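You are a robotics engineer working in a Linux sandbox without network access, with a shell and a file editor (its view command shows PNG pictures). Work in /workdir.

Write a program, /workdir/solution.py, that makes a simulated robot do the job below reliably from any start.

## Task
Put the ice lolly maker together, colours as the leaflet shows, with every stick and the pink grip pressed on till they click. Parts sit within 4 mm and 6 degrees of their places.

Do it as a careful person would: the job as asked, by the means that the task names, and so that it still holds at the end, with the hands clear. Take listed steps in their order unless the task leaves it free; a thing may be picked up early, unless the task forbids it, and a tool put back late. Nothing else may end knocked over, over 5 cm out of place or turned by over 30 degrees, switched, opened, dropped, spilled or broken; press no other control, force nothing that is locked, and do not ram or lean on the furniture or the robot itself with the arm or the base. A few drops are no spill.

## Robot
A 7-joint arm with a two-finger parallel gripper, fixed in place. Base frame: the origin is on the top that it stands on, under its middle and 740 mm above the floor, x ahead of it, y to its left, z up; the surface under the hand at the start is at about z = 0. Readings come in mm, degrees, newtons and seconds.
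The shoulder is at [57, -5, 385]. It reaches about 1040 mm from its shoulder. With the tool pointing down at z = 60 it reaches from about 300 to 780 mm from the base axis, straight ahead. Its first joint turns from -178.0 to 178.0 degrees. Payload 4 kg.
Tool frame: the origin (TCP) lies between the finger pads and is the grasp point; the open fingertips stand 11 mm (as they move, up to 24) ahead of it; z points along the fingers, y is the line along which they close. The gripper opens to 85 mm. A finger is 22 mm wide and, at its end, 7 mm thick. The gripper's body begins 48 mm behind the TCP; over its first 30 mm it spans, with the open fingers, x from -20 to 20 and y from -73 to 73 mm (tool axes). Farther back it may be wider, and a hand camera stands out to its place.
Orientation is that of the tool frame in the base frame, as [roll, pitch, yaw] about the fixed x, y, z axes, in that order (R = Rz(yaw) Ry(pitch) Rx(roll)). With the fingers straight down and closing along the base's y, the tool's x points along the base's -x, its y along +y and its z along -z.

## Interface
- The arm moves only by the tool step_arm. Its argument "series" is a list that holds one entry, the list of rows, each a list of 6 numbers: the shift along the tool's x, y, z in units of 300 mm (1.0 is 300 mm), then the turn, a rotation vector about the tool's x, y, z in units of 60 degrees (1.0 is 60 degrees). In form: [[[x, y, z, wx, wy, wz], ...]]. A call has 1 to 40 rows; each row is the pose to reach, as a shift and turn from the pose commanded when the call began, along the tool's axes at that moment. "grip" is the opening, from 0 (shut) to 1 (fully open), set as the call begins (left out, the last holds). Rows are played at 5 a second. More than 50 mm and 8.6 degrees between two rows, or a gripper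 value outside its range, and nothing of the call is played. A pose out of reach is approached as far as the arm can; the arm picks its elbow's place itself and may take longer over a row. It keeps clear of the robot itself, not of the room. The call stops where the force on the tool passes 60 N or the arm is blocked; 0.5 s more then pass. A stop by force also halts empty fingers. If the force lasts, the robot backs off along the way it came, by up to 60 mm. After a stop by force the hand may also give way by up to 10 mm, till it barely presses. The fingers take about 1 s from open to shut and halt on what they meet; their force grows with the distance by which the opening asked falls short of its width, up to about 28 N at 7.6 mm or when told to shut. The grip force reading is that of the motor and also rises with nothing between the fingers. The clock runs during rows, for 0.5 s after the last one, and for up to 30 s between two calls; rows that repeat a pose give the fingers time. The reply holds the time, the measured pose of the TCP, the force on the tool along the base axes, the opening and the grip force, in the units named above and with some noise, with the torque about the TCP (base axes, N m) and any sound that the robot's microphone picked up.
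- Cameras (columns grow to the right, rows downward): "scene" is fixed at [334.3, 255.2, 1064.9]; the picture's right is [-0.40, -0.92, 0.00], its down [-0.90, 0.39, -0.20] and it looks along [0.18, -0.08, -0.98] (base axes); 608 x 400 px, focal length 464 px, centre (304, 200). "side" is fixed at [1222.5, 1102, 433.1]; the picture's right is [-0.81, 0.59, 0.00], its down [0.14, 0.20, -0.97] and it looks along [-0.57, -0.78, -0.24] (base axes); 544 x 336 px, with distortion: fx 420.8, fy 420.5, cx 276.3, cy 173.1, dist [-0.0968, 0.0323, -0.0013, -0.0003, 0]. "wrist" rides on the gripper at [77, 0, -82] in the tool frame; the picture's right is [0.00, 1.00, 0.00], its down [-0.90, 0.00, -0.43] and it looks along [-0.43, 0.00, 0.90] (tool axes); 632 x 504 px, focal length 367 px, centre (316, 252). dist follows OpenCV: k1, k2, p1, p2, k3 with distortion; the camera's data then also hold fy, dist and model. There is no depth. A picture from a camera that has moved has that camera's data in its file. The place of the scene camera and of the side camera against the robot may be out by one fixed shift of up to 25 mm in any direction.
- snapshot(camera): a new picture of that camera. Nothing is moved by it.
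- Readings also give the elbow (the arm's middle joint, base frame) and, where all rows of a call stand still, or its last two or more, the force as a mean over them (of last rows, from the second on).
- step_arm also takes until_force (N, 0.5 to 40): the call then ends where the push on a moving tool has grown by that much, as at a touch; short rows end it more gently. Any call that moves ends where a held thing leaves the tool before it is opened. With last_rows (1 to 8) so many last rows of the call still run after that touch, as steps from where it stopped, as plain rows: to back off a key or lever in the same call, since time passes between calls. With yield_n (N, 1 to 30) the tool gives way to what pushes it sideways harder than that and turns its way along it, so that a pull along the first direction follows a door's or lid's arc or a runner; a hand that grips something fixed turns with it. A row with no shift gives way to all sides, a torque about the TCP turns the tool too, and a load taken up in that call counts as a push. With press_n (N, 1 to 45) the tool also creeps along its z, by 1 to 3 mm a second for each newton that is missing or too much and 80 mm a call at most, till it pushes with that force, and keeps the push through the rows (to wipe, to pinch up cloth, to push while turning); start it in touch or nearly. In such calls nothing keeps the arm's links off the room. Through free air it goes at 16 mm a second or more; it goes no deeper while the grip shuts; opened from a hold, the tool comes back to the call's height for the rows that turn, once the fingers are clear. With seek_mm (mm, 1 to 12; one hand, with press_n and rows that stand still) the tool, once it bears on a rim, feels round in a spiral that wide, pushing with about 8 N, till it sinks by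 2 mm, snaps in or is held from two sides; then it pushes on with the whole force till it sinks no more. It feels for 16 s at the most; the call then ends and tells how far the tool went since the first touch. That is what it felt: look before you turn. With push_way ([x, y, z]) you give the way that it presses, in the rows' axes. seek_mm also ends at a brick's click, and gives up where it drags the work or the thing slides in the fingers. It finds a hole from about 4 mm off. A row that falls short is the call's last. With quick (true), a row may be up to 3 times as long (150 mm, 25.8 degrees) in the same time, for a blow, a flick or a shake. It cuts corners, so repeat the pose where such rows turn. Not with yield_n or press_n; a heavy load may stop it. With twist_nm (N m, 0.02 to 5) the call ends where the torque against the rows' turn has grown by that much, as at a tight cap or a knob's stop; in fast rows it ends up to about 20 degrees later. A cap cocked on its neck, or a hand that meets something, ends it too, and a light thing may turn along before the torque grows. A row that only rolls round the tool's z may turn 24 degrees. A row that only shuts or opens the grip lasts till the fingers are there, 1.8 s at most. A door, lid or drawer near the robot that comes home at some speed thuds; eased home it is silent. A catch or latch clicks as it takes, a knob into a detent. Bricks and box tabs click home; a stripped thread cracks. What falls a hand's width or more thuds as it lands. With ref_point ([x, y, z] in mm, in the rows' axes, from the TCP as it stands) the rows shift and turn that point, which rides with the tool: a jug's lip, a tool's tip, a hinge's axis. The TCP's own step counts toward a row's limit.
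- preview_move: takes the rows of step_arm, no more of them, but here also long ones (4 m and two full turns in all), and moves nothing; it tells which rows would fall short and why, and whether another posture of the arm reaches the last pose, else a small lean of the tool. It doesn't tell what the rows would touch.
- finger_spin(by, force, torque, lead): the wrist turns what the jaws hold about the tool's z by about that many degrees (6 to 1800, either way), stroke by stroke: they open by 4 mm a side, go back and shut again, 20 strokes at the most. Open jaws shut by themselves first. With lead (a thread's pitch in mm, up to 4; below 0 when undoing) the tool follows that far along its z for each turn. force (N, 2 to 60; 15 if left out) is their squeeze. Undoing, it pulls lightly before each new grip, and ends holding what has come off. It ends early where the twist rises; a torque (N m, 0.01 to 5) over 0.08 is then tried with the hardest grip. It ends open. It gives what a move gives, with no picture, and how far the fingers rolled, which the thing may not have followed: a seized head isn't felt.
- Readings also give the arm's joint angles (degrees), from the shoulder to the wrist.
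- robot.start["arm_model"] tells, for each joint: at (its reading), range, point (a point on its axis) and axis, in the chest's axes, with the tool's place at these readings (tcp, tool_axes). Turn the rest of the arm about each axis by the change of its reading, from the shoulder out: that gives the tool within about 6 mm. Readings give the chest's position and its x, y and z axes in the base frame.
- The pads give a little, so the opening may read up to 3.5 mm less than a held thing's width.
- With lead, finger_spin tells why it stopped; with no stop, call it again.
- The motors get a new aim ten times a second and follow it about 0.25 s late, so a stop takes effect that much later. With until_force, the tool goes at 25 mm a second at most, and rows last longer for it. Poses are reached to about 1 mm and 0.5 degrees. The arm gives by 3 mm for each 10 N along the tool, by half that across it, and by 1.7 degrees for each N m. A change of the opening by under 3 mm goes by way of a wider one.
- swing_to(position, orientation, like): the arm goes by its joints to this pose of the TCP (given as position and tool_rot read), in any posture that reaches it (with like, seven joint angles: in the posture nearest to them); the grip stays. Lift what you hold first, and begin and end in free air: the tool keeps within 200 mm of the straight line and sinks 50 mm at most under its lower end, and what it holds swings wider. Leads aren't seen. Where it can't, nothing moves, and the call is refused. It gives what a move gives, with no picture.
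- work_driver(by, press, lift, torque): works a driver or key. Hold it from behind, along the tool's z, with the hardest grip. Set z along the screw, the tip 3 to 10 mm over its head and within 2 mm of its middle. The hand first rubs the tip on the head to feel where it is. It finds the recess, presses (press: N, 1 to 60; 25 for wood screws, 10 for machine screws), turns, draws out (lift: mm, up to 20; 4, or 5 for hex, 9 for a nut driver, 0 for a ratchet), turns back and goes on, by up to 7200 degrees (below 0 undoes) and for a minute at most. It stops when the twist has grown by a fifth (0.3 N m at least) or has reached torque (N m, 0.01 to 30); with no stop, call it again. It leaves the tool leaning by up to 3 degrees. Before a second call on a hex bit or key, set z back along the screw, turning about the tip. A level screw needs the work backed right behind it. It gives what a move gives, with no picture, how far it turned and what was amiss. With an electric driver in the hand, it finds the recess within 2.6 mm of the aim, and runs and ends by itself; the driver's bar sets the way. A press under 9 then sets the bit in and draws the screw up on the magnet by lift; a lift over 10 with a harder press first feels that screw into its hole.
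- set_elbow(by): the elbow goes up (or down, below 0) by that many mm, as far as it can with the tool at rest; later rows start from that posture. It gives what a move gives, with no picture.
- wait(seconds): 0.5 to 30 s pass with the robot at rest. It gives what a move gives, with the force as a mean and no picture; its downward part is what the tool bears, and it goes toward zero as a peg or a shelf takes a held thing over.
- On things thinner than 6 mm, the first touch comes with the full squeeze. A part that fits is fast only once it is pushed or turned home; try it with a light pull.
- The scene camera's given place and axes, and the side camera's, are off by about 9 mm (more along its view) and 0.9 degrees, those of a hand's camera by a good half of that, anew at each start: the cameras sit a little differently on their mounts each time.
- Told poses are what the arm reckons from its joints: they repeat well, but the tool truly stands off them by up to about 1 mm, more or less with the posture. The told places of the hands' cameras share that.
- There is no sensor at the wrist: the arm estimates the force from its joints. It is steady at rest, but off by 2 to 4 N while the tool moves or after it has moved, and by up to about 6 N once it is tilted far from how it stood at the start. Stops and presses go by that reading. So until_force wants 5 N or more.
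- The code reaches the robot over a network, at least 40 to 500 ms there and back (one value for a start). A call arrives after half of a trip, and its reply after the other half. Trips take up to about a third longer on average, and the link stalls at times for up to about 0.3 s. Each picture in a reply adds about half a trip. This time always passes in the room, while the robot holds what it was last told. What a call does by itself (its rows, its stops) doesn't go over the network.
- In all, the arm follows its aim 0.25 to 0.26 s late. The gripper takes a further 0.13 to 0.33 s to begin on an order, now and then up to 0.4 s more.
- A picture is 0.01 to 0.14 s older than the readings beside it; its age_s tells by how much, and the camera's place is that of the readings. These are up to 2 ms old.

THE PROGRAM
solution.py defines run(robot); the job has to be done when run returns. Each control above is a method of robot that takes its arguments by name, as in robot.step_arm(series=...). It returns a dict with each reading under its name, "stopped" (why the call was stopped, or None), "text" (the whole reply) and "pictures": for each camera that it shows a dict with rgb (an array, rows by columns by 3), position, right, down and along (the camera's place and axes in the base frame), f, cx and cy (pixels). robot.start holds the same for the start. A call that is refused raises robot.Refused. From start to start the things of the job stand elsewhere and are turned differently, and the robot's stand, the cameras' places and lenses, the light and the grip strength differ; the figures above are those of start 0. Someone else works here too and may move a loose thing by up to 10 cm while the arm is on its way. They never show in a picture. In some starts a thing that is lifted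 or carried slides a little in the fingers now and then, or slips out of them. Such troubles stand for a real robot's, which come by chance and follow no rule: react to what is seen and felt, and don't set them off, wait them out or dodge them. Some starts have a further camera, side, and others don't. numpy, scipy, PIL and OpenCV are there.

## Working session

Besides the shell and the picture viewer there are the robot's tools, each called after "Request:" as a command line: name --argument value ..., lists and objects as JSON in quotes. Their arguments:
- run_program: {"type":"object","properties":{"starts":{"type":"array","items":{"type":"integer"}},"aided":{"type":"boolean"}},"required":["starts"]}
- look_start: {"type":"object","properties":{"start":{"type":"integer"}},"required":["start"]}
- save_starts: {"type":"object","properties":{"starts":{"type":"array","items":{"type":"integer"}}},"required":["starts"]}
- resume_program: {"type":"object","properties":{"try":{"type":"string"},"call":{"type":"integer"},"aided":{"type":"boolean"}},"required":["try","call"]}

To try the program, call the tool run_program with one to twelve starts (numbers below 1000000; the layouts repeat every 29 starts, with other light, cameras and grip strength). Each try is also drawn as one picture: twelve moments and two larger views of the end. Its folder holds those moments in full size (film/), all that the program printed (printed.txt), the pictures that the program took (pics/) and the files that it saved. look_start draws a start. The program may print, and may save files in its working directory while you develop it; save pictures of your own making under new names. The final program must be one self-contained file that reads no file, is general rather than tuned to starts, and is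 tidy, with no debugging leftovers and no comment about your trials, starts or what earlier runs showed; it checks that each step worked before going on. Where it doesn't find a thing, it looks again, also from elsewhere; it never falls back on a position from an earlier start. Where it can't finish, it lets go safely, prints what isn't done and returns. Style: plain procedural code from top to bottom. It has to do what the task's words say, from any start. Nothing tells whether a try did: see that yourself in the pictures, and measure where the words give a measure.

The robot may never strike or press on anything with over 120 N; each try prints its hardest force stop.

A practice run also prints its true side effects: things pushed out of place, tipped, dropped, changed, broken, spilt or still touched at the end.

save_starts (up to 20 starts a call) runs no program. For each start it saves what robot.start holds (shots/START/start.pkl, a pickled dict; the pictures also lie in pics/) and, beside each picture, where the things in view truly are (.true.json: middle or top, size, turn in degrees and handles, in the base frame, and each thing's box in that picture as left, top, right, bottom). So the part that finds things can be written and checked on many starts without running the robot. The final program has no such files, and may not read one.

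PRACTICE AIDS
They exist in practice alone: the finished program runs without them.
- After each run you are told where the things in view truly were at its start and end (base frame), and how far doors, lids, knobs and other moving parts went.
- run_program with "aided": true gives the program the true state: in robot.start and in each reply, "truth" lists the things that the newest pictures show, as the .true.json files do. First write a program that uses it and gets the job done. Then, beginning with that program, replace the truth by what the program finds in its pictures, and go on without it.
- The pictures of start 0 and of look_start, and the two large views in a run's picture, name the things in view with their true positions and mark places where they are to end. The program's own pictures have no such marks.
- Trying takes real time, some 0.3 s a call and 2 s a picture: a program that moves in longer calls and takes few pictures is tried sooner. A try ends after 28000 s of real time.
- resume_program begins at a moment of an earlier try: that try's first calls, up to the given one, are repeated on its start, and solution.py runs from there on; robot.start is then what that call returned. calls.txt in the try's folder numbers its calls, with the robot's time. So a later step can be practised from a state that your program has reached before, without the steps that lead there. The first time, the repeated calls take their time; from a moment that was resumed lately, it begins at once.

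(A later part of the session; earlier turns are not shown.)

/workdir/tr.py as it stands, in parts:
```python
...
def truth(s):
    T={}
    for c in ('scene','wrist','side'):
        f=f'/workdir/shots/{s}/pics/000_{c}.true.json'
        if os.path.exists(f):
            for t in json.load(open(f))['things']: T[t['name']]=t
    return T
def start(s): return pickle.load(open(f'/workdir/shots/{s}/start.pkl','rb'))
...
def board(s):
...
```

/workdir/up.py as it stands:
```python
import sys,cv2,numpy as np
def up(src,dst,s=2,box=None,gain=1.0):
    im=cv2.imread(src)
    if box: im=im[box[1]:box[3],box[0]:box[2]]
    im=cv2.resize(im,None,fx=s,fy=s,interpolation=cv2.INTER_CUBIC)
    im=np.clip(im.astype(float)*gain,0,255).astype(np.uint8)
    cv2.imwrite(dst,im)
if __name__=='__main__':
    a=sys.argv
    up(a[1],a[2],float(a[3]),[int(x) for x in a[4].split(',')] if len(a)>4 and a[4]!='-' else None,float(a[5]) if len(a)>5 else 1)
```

View /workdir/v/m3.png

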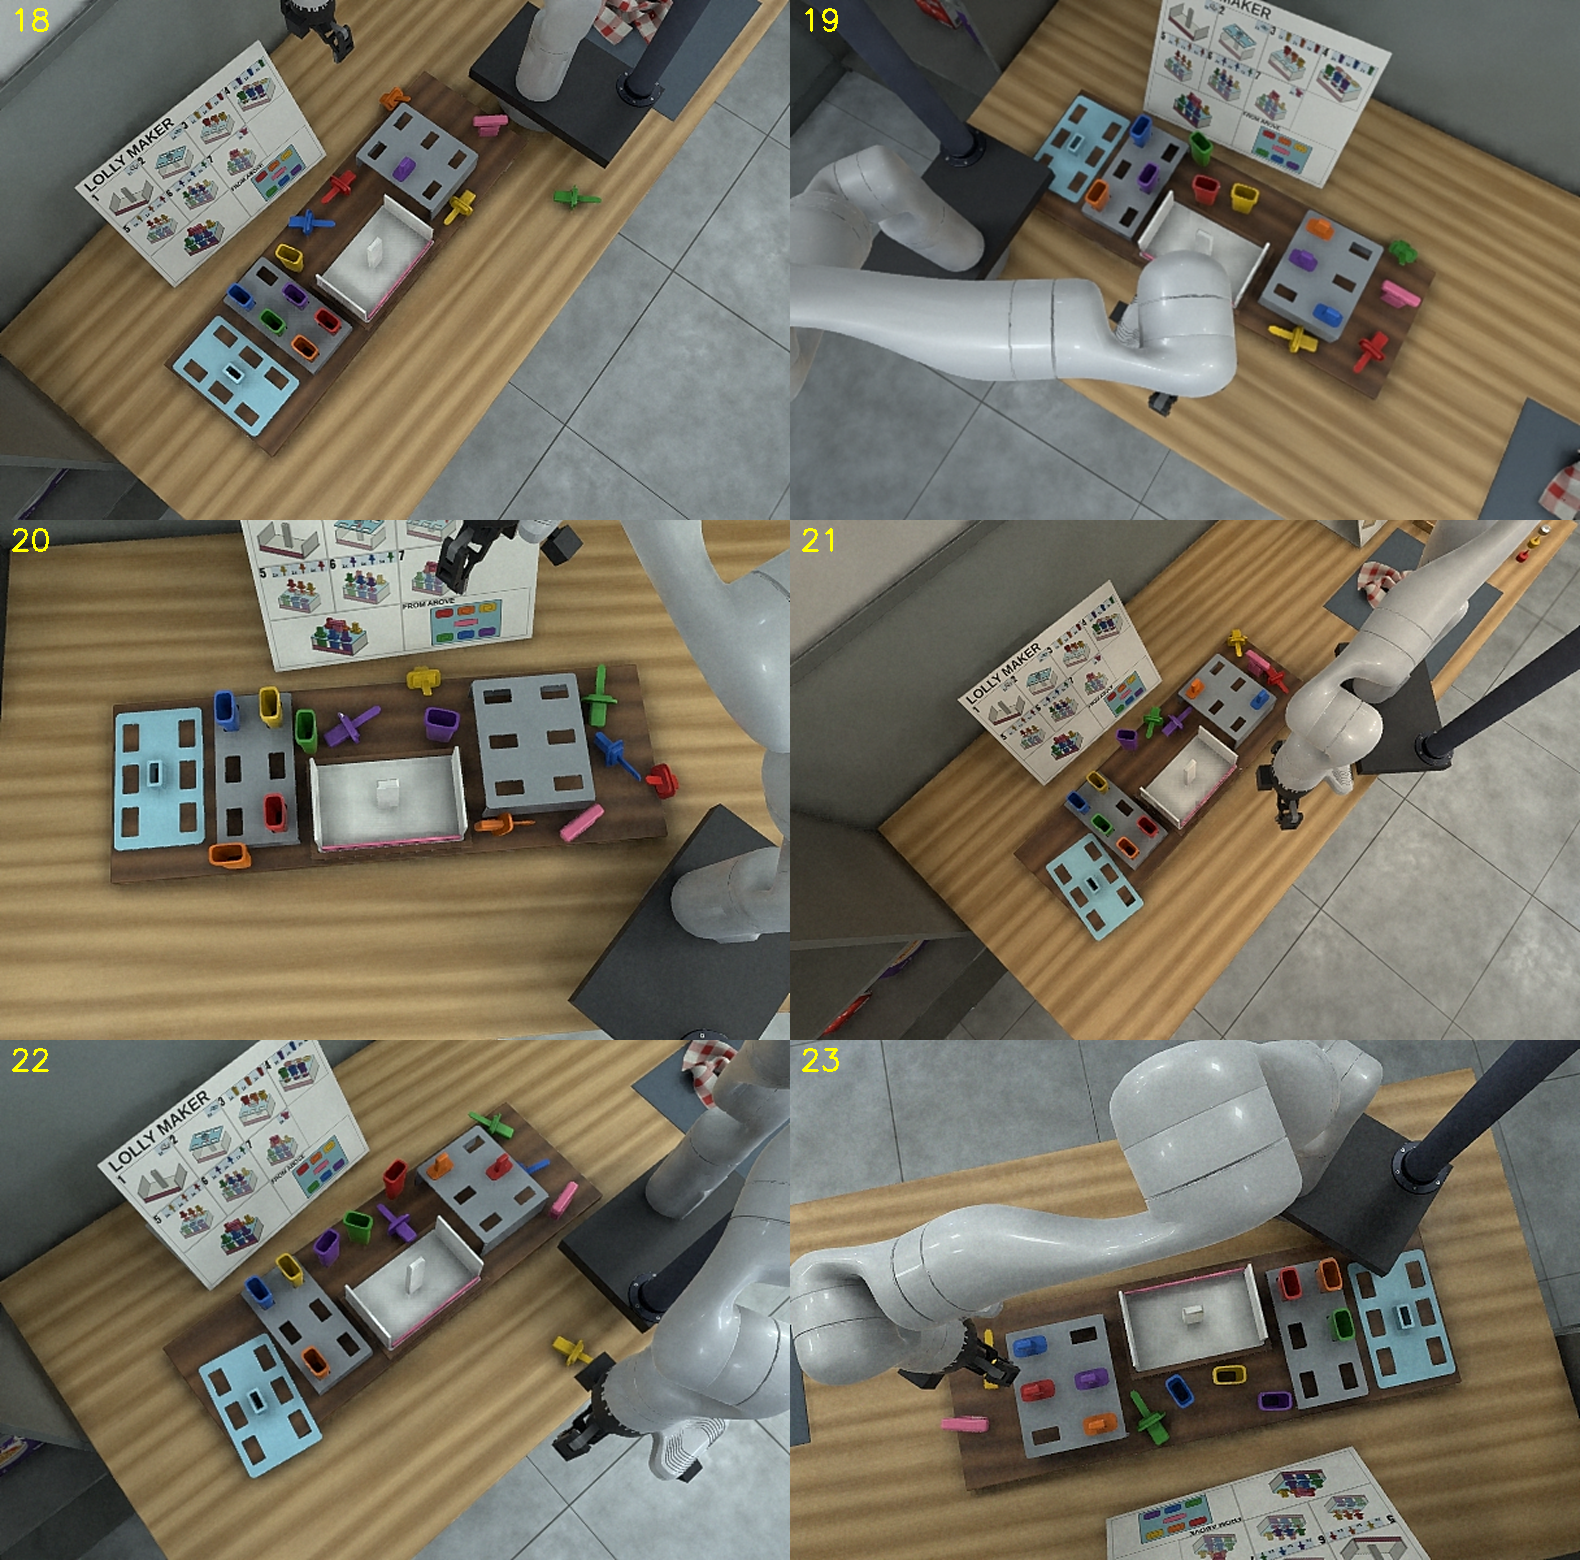

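View /workdir/v/m4.png

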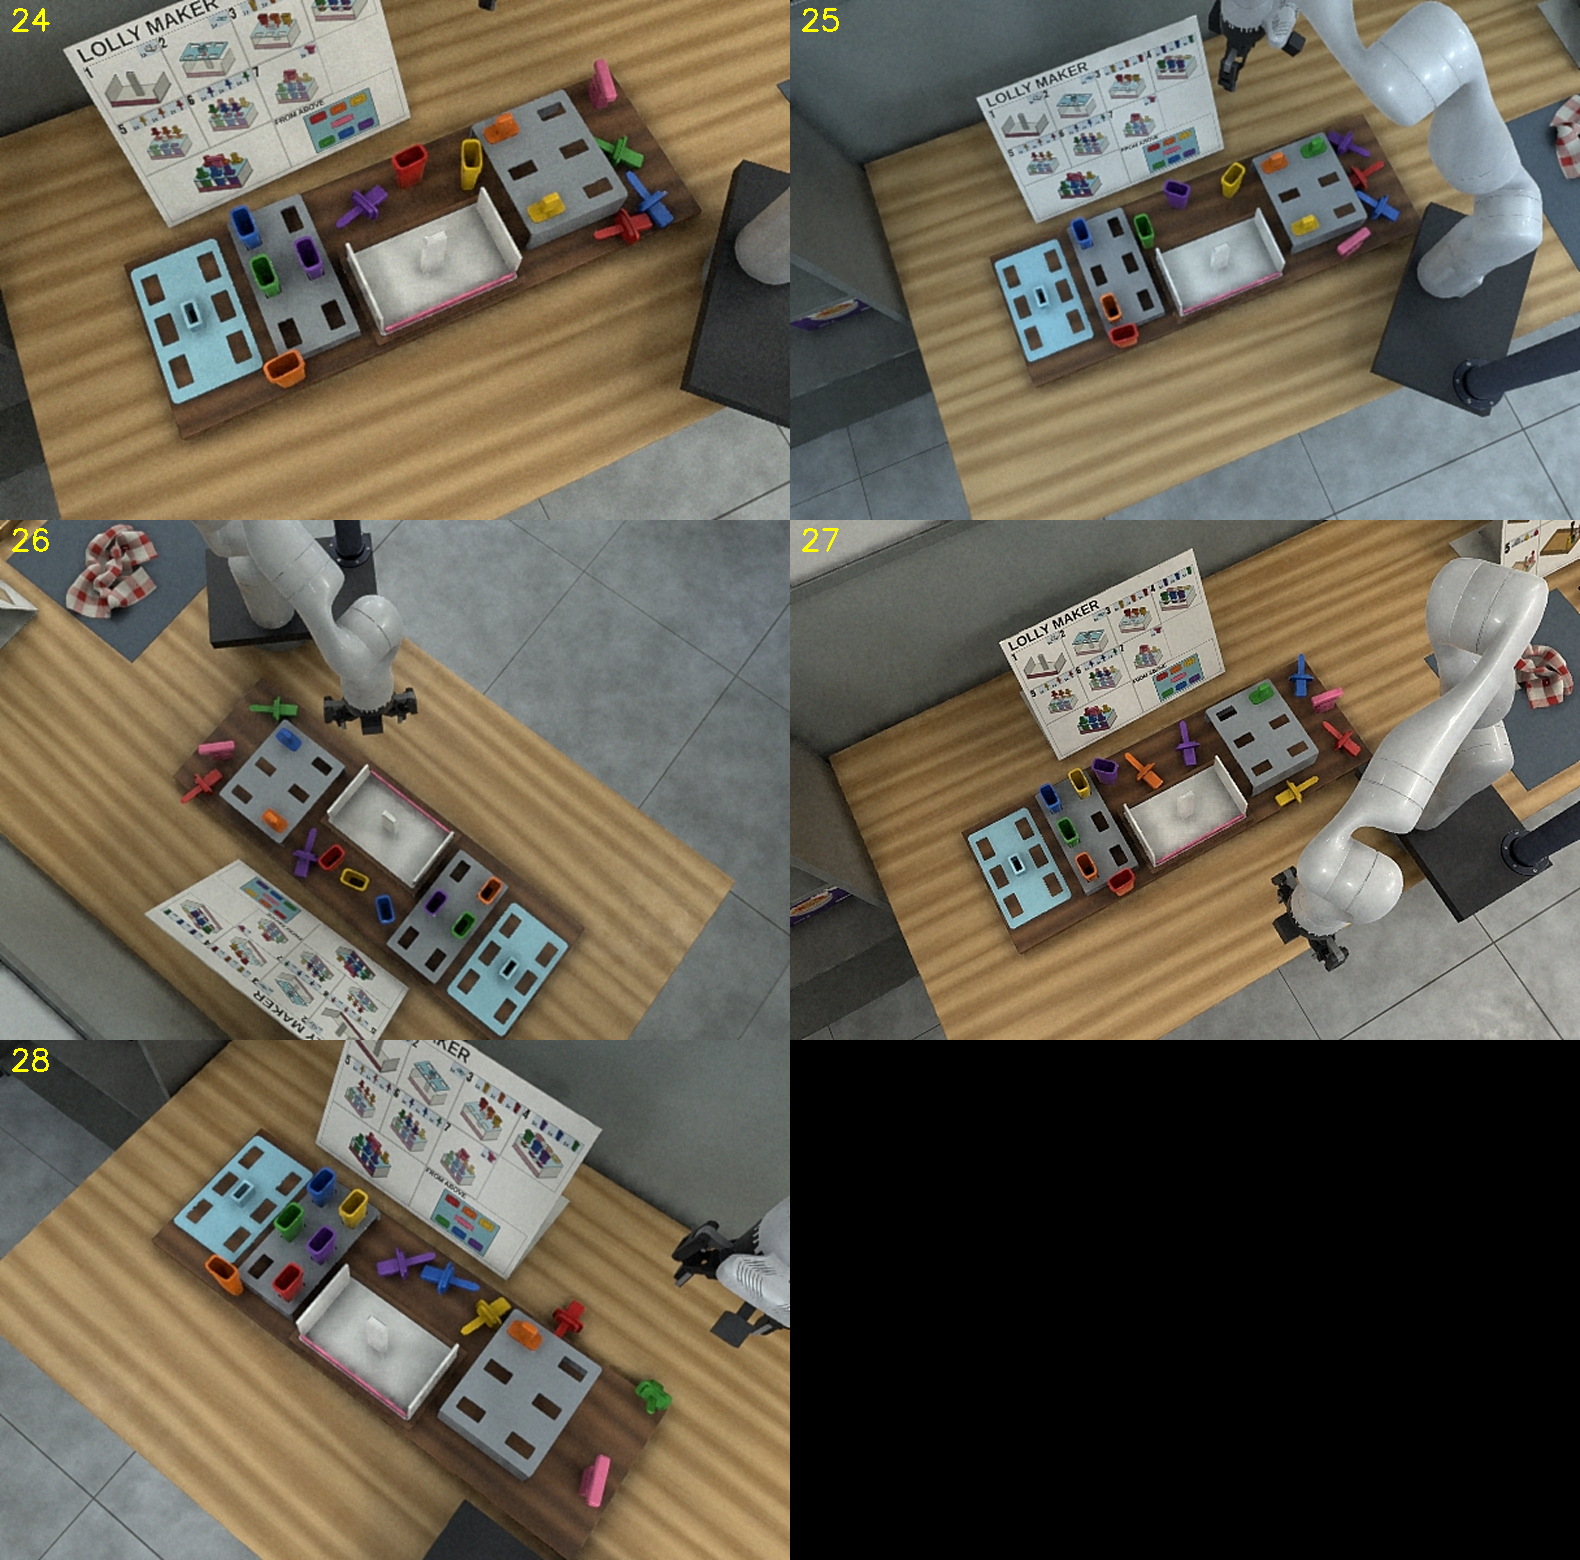

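```bash
cd /workdir
cat > solution.py <<'E'
import numpy as np, pickle, time
from scipy.spatial.transform import Rotation as Ro
def pose(r): return np.array(r['position'],float), Ro.from_euler('xyz',r['tool_rot'],degrees=True).as_matrix()
def run(robot):
    S={'p':None,'R':None}; S['p'],S['R']=pose(robot.start)
    print([k for k in robot.start]); print(robot.start.get('truth'))
    print([m for m in dir(robot) if not m.startswith('_')])
    log=[]
    def go(p,R,grip=None):
        p=np.array(p,float)
        d=S['R'].T@(p-S['p']); w=Ro.from_matrix(S['R'].T@R).as_rotvec(degrees=True)
        n=int(max(1,np.ceil(np.linalg.norm(d)/40),np.ceil(np.linalg.norm(w)/8)))
        rows=[list(np.r_[d*k/n/300,w*k/n/60]) for k in range(1,n+1)]
        rows+= [rows[-1]]*2
        t=time.time()
        kw={} if grip is None else {'grip':grip}
        r=robot.step_arm(series=[rows],**kw)
        S['p'],S['R']=p,R
        q,Q=pose(r)
        print('go',np.round(p),'err',np.round(q-p,1),np.round(Ro.from_matrix(R.T@Q).as_rotvec(degrees=True),2),r['stopped'],list(r.get('pictures',{})),round(time.time()-t,2),r['joint angles'],r['t'])
        return r
    def snap():
        t=time.time()
        r=robot.snapshot(camera='wrist'); print('snap',round(time.time()-t,2)); log.append(r); return r
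    def down(yaw,tilt=0):
        return Ro.from_euler('z',yaw,degrees=True).as_matrix()@Ro.from_euler('y',-tilt,degrees=True).as_matrix()@np.diag([-1.,1,-1])
    a=np.radians(-135); B=np.array([[np.cos(a),-np.sin(a),0],[np.sin(a),np.cos(a),0],[0,0,1]]); c=np.array([527,117,0.])
    W=lambda x,y,z: c+B@[x,y,z]
    r=go(W(0,-54,280),down(0)); print(r['text']); r=snap(); print(r['text'])
    cam=np.array([77,0,-82.]); al=np.array([-.43,0,.903])
    def look(t,dist,yaw,tilt):
        R=down(yaw,tilt); p=t-R@(cam+al*dist); go(p,R); snap()
    for yaw in (45,-45,0): look(W(0,-54,80),260,yaw,-10)
    look(W(0,-54,120),200,45,15)
    look(W(0,-54,120),200,-45,15)
    go(W(0,-54,280),down(45))
    look(W(-192,10,60),280,45,-10)
    look(W(-192,10,60),280,0,10)
    look(W(-342,15,30),300,45,10)
    look(W(-342,15,30),230,25,15)
    go(W(-100,0,280),down(0))
    look(W(28,69,30),220,0,-20)
    look(W(28,69,30),220,-45,-10)
    look(W(28,69,30),220,45,-10)
    look(W(107,72,90),170,0,-20)
    look(W(215,10,80),260,-45,-20)
    look(W(215,10,80),260,45,-20)
    look(W(215,10,80),230,0,10)
    look(W(350,80,40),200,-45,-20)
    look(W(350,80,40),200,-90,0)
    look(W(350,80,40),200,-130,10)
    go(W(300,0,250),down(-45))
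    for g in (0.75,0.5,0.25,0):
        go(W(300,0,250),down(-45),g); robot.wait(seconds=1); r=snap(); print(r['opening'],r['grasp_force'])
    r=robot.preview_move(series=[[[0,0,0.1,0,0,0],[2,0,0,0,0,0]]]); print(r)
    pickle.dump(log,open('log.pkl','wb'))
E
```

```text
(no output)
```

Request:
run_program --starts '[0]' --aided true

```text
start 0: the program crashed; ended at 69 s after 46 calls; force stops 0; side effects: none; picture: runs/003_start0/film.png
truly, at the start (base frame, mm): pale blue deck plate middle [779.0, 348.0, 33.0], turned -45.0 degrees; red lolly mould middle [502.0, -10.0, 60.0], turned -121.0 degrees; orange lolly mould middle [636.0, 325.0, 60.0], turned -45.0 degrees; yellow lolly mould middle [704.0, 166.0, 60.0], turned -45.0 degrees; green lolly mould middle [693.0, 269.0, 60.0], turned -45.0 degrees; blue lolly mould middle [750.0, 212.0, 60.0], turned -45.0 degrees; purple lolly mould middle [623.0, 132.0, 60.0], turned -77.0 degrees; red lolly stick middle [556.0, 48.0, 36.0], turned 74.0 degrees; orange lolly stick middle [460.0, -64.0, 74.0], turned -135.0 degrees; yellow lolly stick middle [361.0, 35.0, 74.0], turned -135.0 degrees; green lolly stick middle [369.0, -176.0, 36.0], turned -133.0 degrees; blue lolly stick middle [301.0, -25.0, 74.0], turned -135.0 degrees; purple lolly stick middle [410.0, -14.0, 74.0], turned -135.0 degrees; pink carrying grip middle [307.0, -205.0, 48.0], turned 179.0 degrees; walnut drying board middle [527.0, 117.0, 40.0], turned -135.0 degrees; white lolly stand middle [488.0, 155.0, 82.0], turned -135.0 degrees
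truly, at the end (base frame, mm): pale blue deck plate middle [779.0, 348.0, 33.0], turned -45.0 degrees; red lolly mould middle [502.0, -10.0, 60.0], turned -121.0 degrees; orange lolly mould middle [636.0, 325.0, 60.0], turned -45.0 degrees; yellow lolly mould middle [704.0, 166.0, 60.0], turned -45.0 degrees; green lolly mould middle [693.0, 269.0, 60.0], turned -45.0 degrees; blue lolly mould middle [750.0, 212.0, 60.0], turned -45.0 degrees; purple lolly mould middle [623.0, 132.0, 60.0], turned -77.0 degrees; red lolly stick middle [556.0, 48.0, 36.0], turned 74.0 degrees; orange lolly stick middle [460.0, -64.0, 74.0], turned -135.0 degrees; yellow lolly stick middle [361.0, 35.0, 74.0], turned -135.0 degrees; green lolly stick middle [369.0, -176.0, 36.0], turned -133.0 degrees; blue lolly stick middle [301.0, -25.0, 74.0], turned -135.0 degrees; purple lolly stick middle [410.0, -14.0, 74.0], turned -135.0 degrees; pink carrying grip middle [307.0, -205.0, 48.0], turned 179.0 degrees; white lolly stand middle [488.0, 155.0, 82.0], turned -135.0 degrees; walnut drying board middle [527.0, 117.0, 40.0], turned -135.0 degrees
1.3   0.29] None [] 1.45 [-0.4, 81.9, -97.9, 53.8, 89.7, 89.9, 170.7] 29.0
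snap 1.04
go [731. 326. 146.] err [-21.5 -10.5   7.8] [-0.52 -1.2   0.28] None [] 1.44 [2.1, 86.4, -93.5, 58.5, 97.8, 81.4, 143.7] 30.9
snap 1.02
go [598. 188. 280.] err [-24.1 -12.4   3.3] [-0.7  -0.9   0.49] None [] 1.95 [-14.1, 70.9, -96.8, 76.3, 73.3, 99.7, 114.6] 33.5
go [579.  48. 146.] err [-23.1  -9.7   0.6] [-0.93 -1.1   0.09] None [] 2.15 [-25.1, 83.5, -86.4, 69.8, 68.5, 101.6, 134.0] 35.6
snap 0.99
go [558.  46. 148.] err [-22.5  -9.7  -0.1] [-1.12  0.1   0.1 ] None [] 2.15 [-37.0, 78.1, -84.3, 90.9, 68.2, 81.9, 83.3] 38.1
snap 1.02
go [558.  50. 148.] err [-22.8  -9.9   0.2] [-0.18 -1.    0.49] None [] 2.82 [-27.7, 80.6, -87.7, 89.6, 77.9, 96.3, 162.9] 41.8
snap 1.25
go [530. -10. 156.] err [-22.8  -9.7  -1.5] [-0.87 -0.9   0.18] None [] 1.31 [-35.5, 80.2, -84.5, 81.9, 65.2, 98.7, 133.5] 44.3
snap 0.97
go [396. -56. 235.] err [-24.5 -10.1  -4. ] [-1.57  0.1  -0.09] None [] 1.92 [-65.5, 70.3, -93.4, 108.5, 50.1, 86.2, 93.0] 46.8
snap 1.03
go [396. -28. 235.] err [-24.4  -9.8  -4.1] [-0.07 -1.1   0.19] None [] 3.31 [-41.2, 68.8, -94.1, 112.7, 60.3, 102.4, 152.7] 50.5
snap 1.11
go [339. -42. 200.] err [-23.3  -9.4  -4.3] [-0.79 -0.9   0.58] None [] 2.18 [-71.1, 50.1, -90.1, 145.0, 76.2, 53.8, 106.4] 53.7
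snap 1.25
go [ 354. -205.  136.] err [-24.   -8.5  -7.6] [-1.3  0.2  0. ] None [] 1.51 [-78.8, 68.5, -68.7, 104.4, 53.5, 74.5, 123.7] 56.4
snap 0.85
go [ 336. -178.  139.] err [-23.4  -7.6  -6.9] [-1.    0.8   0.21] None [] 1.7 [-75.9, 47.1, -55.5, 130.2, 67.0, 39.5, 60.1] 59.1
snap 1.38
go [ 353. -167.  136.] err [-23.2  -8.7  -6.6] [-0.02  1.2   0.49] None [] 2.4 [-55.0, 42.6, -42.2, 127.2, 62.2, 40.8, 14.0] 61.6
snap 1.02
go [315. -95. 250.] err [-25.2 -10.4  -6.5] [-1.2 -0.1  0.4] None [] 2.91 [-86.9, 40.6, -91.0, 132.8, 48.9, 58.3, 99.9] 65.2
go [315. -95. 250.] err [-25.1 -10.4  -6.5] [-1.2  -0.11  0.5 ] None [] 1.92 [-86.9, 40.6, -91.0, 132.8, 48.9, 58.3, 99.9] 67.4
snap 1.01
Traceback (most recent call last):
  File "solution.py", line 54, in run
    go(W(300,0,250),down(-45),g); robot.wait(seconds=1); r=snap(); print(r['opening'],r['grasp_force'])
                                                                         ~^^^^^^^^^^^
KeyError: 'opening'
```

```bash
cd /workdir; cat > sheet.py <<'E'
import sys,cv2,numpy as np
def sheet(files,dst,cols=2,s=1.25,gain=None):
    ims=[]
    for f in files:
        im=cv2.imread(f) if isinstance(f,str) else f
        g=gain or min(2.0,235/np.percentile(im,99.5))
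        im=np.clip(im*float(g),0,255).astype(np.uint8)
        im=cv2.resize(im,None,fx=s,fy=s,interpolation=cv2.INTER_CUBIC if s>1 else cv2.INTER_AREA)
        if isinstance(f,str): cv2.putText(im,f.split('/')[-1][:-4],(6,18),0,.55,(0,255,255),1)
        ims.append(im)
    H=max(i.shape[0] for i in ims); W=max(i.shape[1] for i in ims)
    ims=[np.pad(i,((0,H-i.shape[0]),(0,W-i.shape[1]),(0,0))) for i in ims]
    while len(ims)%cols: ims.append(np.zeros_like(ims[0]))
    cv2.imwrite(dst,np.vstack([np.hstack(ims[i:i+cols]) for i in range(0,len(ims),cols)]))
if __name__=='__main__':
    sheet(sys.argv[4:],sys.argv[1],int(sys.argv[2]),float(sys.argv[3]))
E
P=runs/003_start0/pics; python3 sheet.py v/a.png 2 1.25 $P/004_wrist.png $P/007_wrist.png $P/012_wrist.png $P/014_wrist.png;  python3 sheet.py v/b.png 2 1.25 $P/018_wrist.png $P/025_wrist.png $P/031_wrist.png $P/036_wrist.png; python3 sheet.py v/c.png 2 1.25 $P/041_wrist.png $P/046_wrist.png $P/049_wrist.png $P/051_wrist.png
```

```text
(no output)
```

View /workdir/v/a.png

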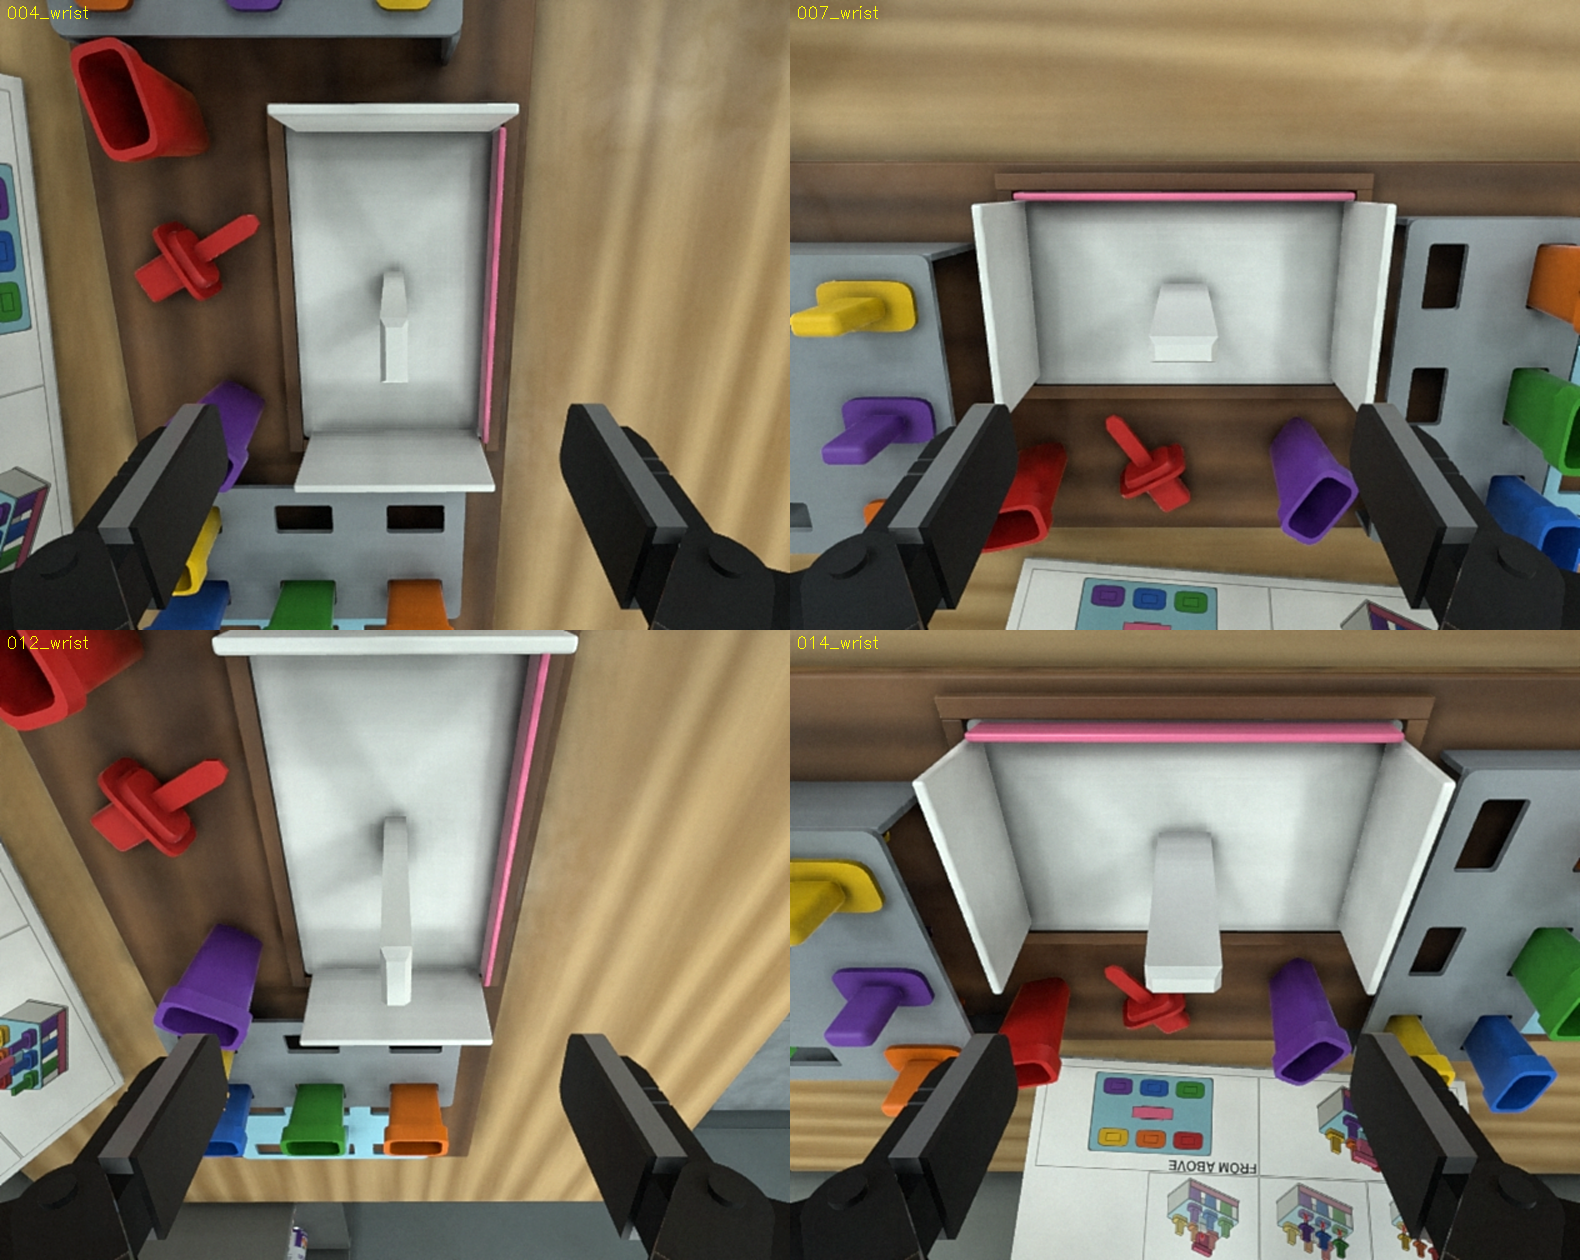

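View /workdir/v/b.png

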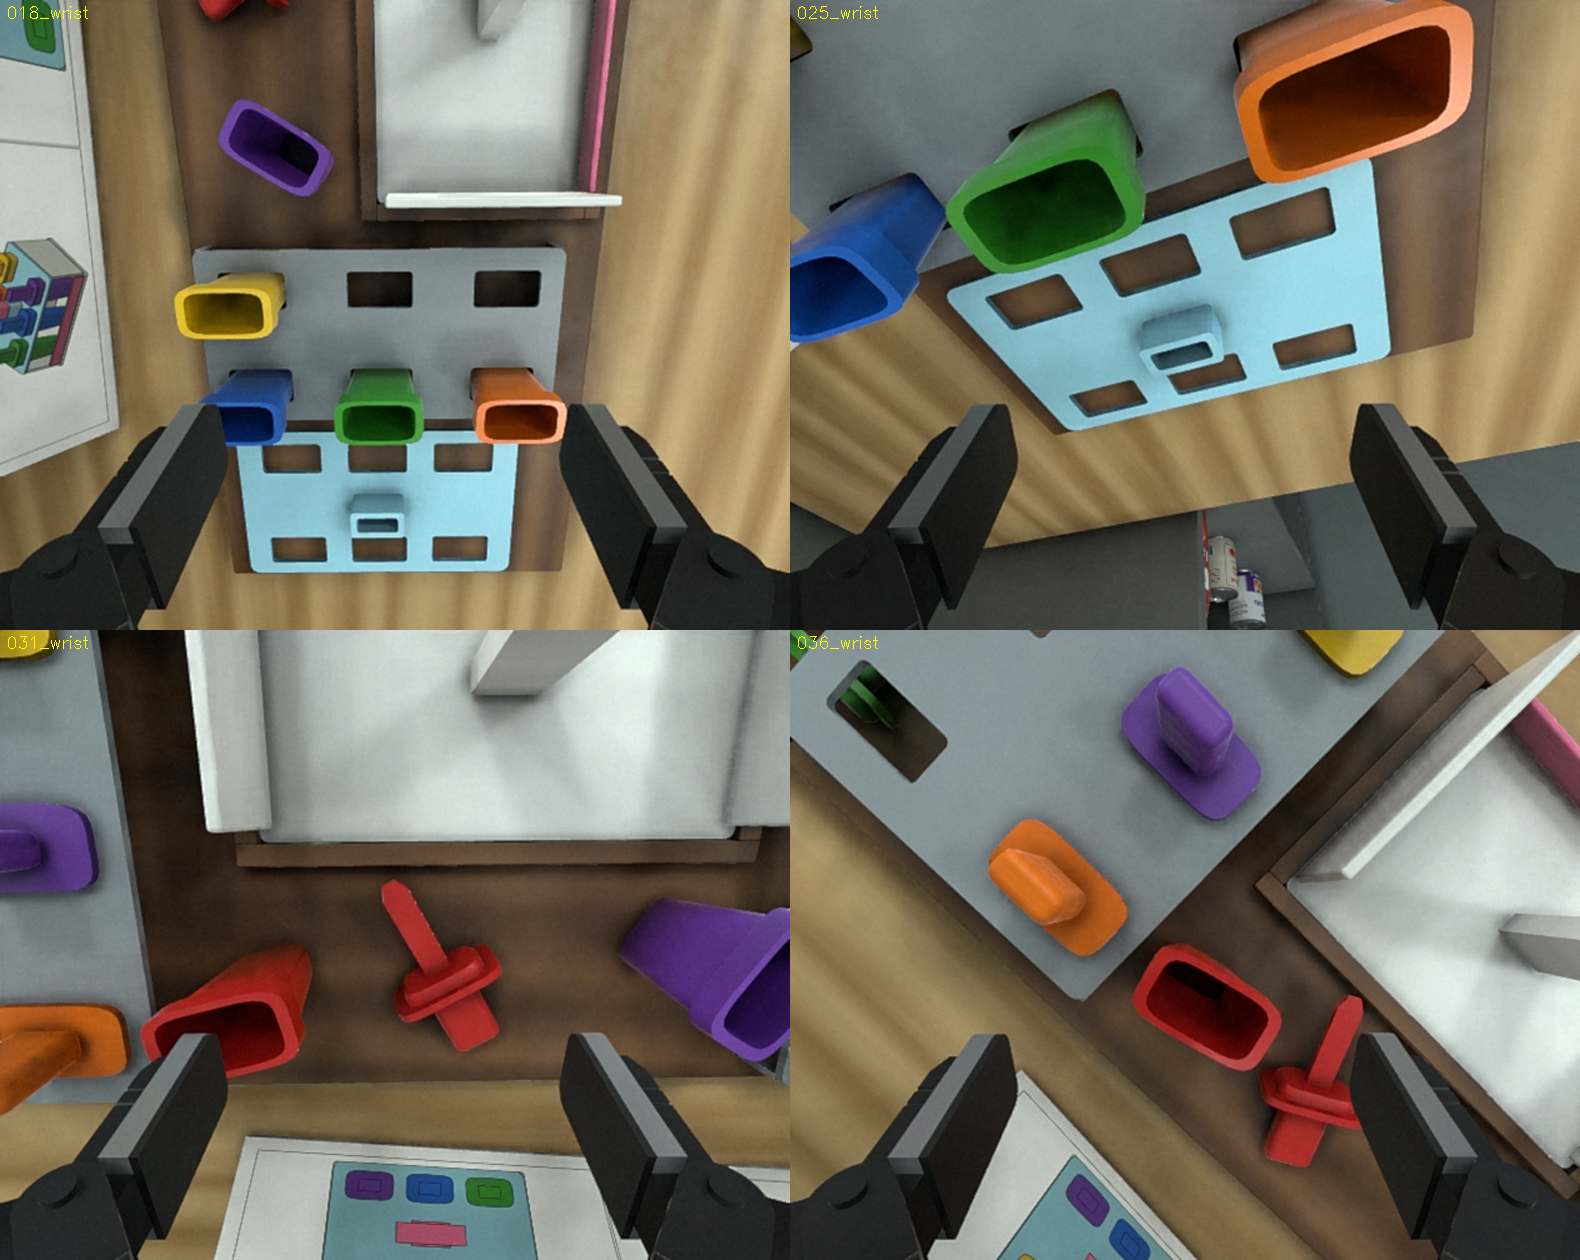

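View /workdir/v/c.png

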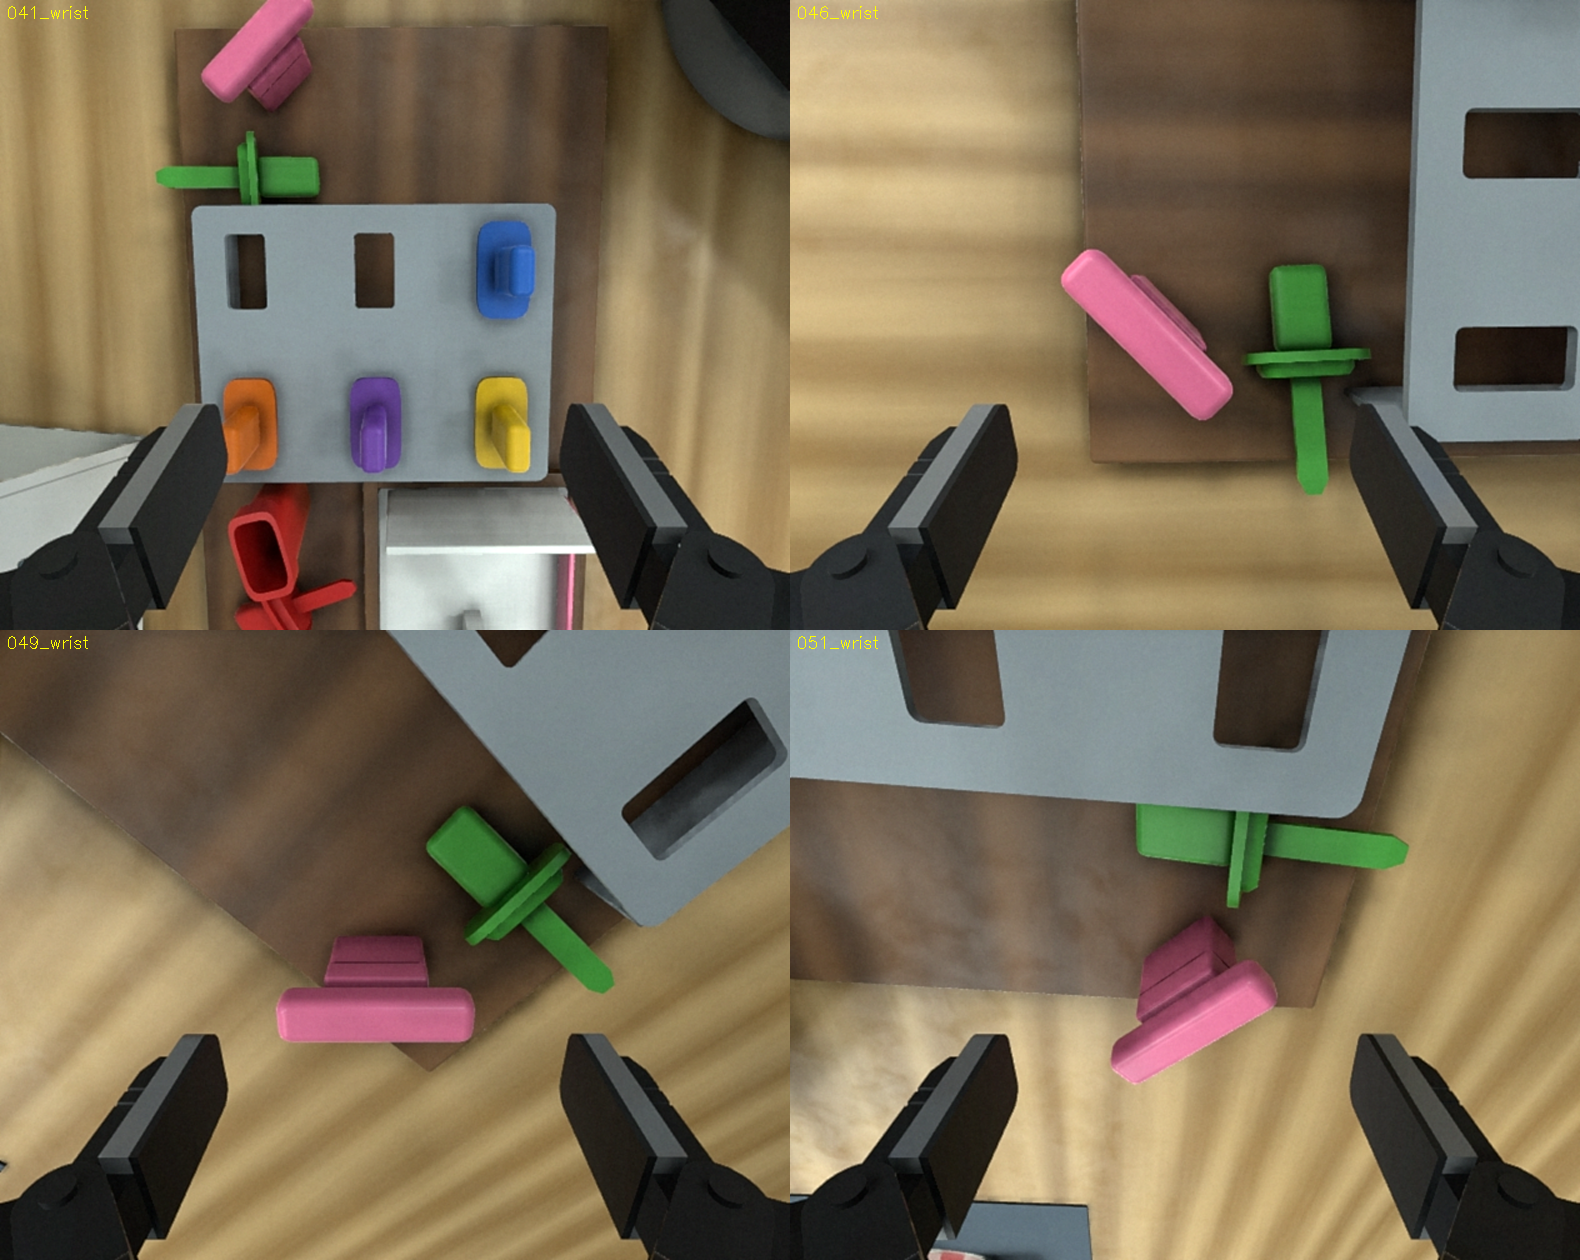

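```bash
cd /workdir
cat > meas.py <<'E'
import numpy as np,cv2,json,glob
from scipy.spatial.transform import Rotation as Ro
from scipy.spatial import ConvexHull
from scipy.optimize import least_squares
def load(f):
    j=json.load(open(f[:-4]+'.json')); im=cv2.imread(f)[:,:,::-1].astype(np.float32)
    R=np.array([j['right'],j['down'],j['along']]).T; R=Ro.from_matrix(R).as_matrix()
    return dict(im=im,R=R,p=np.array(j['position']),f=j['f'],c=np.array([j['cx'],j['cy']]),name=f)
def cam(v,he):
    return v['R']@Ro.from_rotvec(he[3:6],degrees=True).as_matrix(), v['p']+v['R']@he[:3]
def proj(v,he,P):
    R,p=cam(v,he); q=(P-p)@R
    return q[:,:2]/np.maximum(q[:,2:],1)*v['f']*(1+(he[6]/100 if len(he)>6 else 0))+v['c']-0.5
def rr(lx,ly,r,z,cx=0,cy=0,n=4):
    o=[]
    for k,(sx,sy) in enumerate(((1,1),(-1,1),(-1,-1),(1,-1))):
        a=np.radians(90*k+np.linspace(0,90,n+1))
        o.append(np.c_[cx+sx*(lx/2-r)+r*np.cos(a),cy+sy*(ly/2-r)+r*np.sin(a),np.full(n+1,z)])
    return np.vstack(o)
def ortho(v,he,T,z,x0,x1,y0,y1,s=4):
    X,Y=np.meshgrid(np.arange(x0,x1,1/s)+.5/s,np.arange(y1,y0,-1/s)-.5/s)
    P=np.c_[X.ravel(),Y.ravel(),np.full(X.size,z)]@T[:3,:3].T+T[:3,3]
    uv=proj(v,he,P).astype(np.float32).reshape(*X.shape,2)
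    im=cv2.remap(v['im'],uv,None,cv2.INTER_CUBIC)
    im=np.ascontiguousarray(np.clip(im*1.5,0,255).astype(np.uint8)[:,:,::-1])
    for x in range(int(np.ceil(x0/10))*10,int(x1),10):
        for y in range(int(np.ceil(y0/10))*10,int(y1),10): cv2.circle(im,(int((x-x0)*s),int((y1-y)*s)),1,(0,255,255) if x%50 or y%50 else (0,0,255),-1)
        if x%50==0: cv2.putText(im,str(x),(int((x-x0)*s),12),0,.45,(0,255,255))
    for y in range(int(np.ceil(y0/50))*50,int(y1),50): cv2.putText(im,str(y),(0,int((y1-y)*s)),0,.45,(0,255,255))
    return im
def mk(p,rv):
    T=np.eye(4); T[:3,:3]=Ro.from_rotvec(rv,degrees=True).as_matrix(); T[:3,3]=p; return T
def ap(T,P): return P@T[:3,:3].T+T[:3,3]
E
python3 - <<'E'
from meas import *
P='runs/003_start0/pics/'
B=mk([527,117,0],[0,0,-135]); he=np.zeros(6)
a=ortho(load(P+'041_wrist.png'),he,B,80,120,320,-110,130,3)
b=ortho(load(P+'018_wrist.png'),he,B,50,-280,-110,-110,130,3)
c=ortho(load(P+'023_wrist.png'),he,B,24,-430,-260,-110,130,3)
cv2.imwrite('v/a.png',np.hstack([a,b,c]))
E
```

```text
(no output)
```

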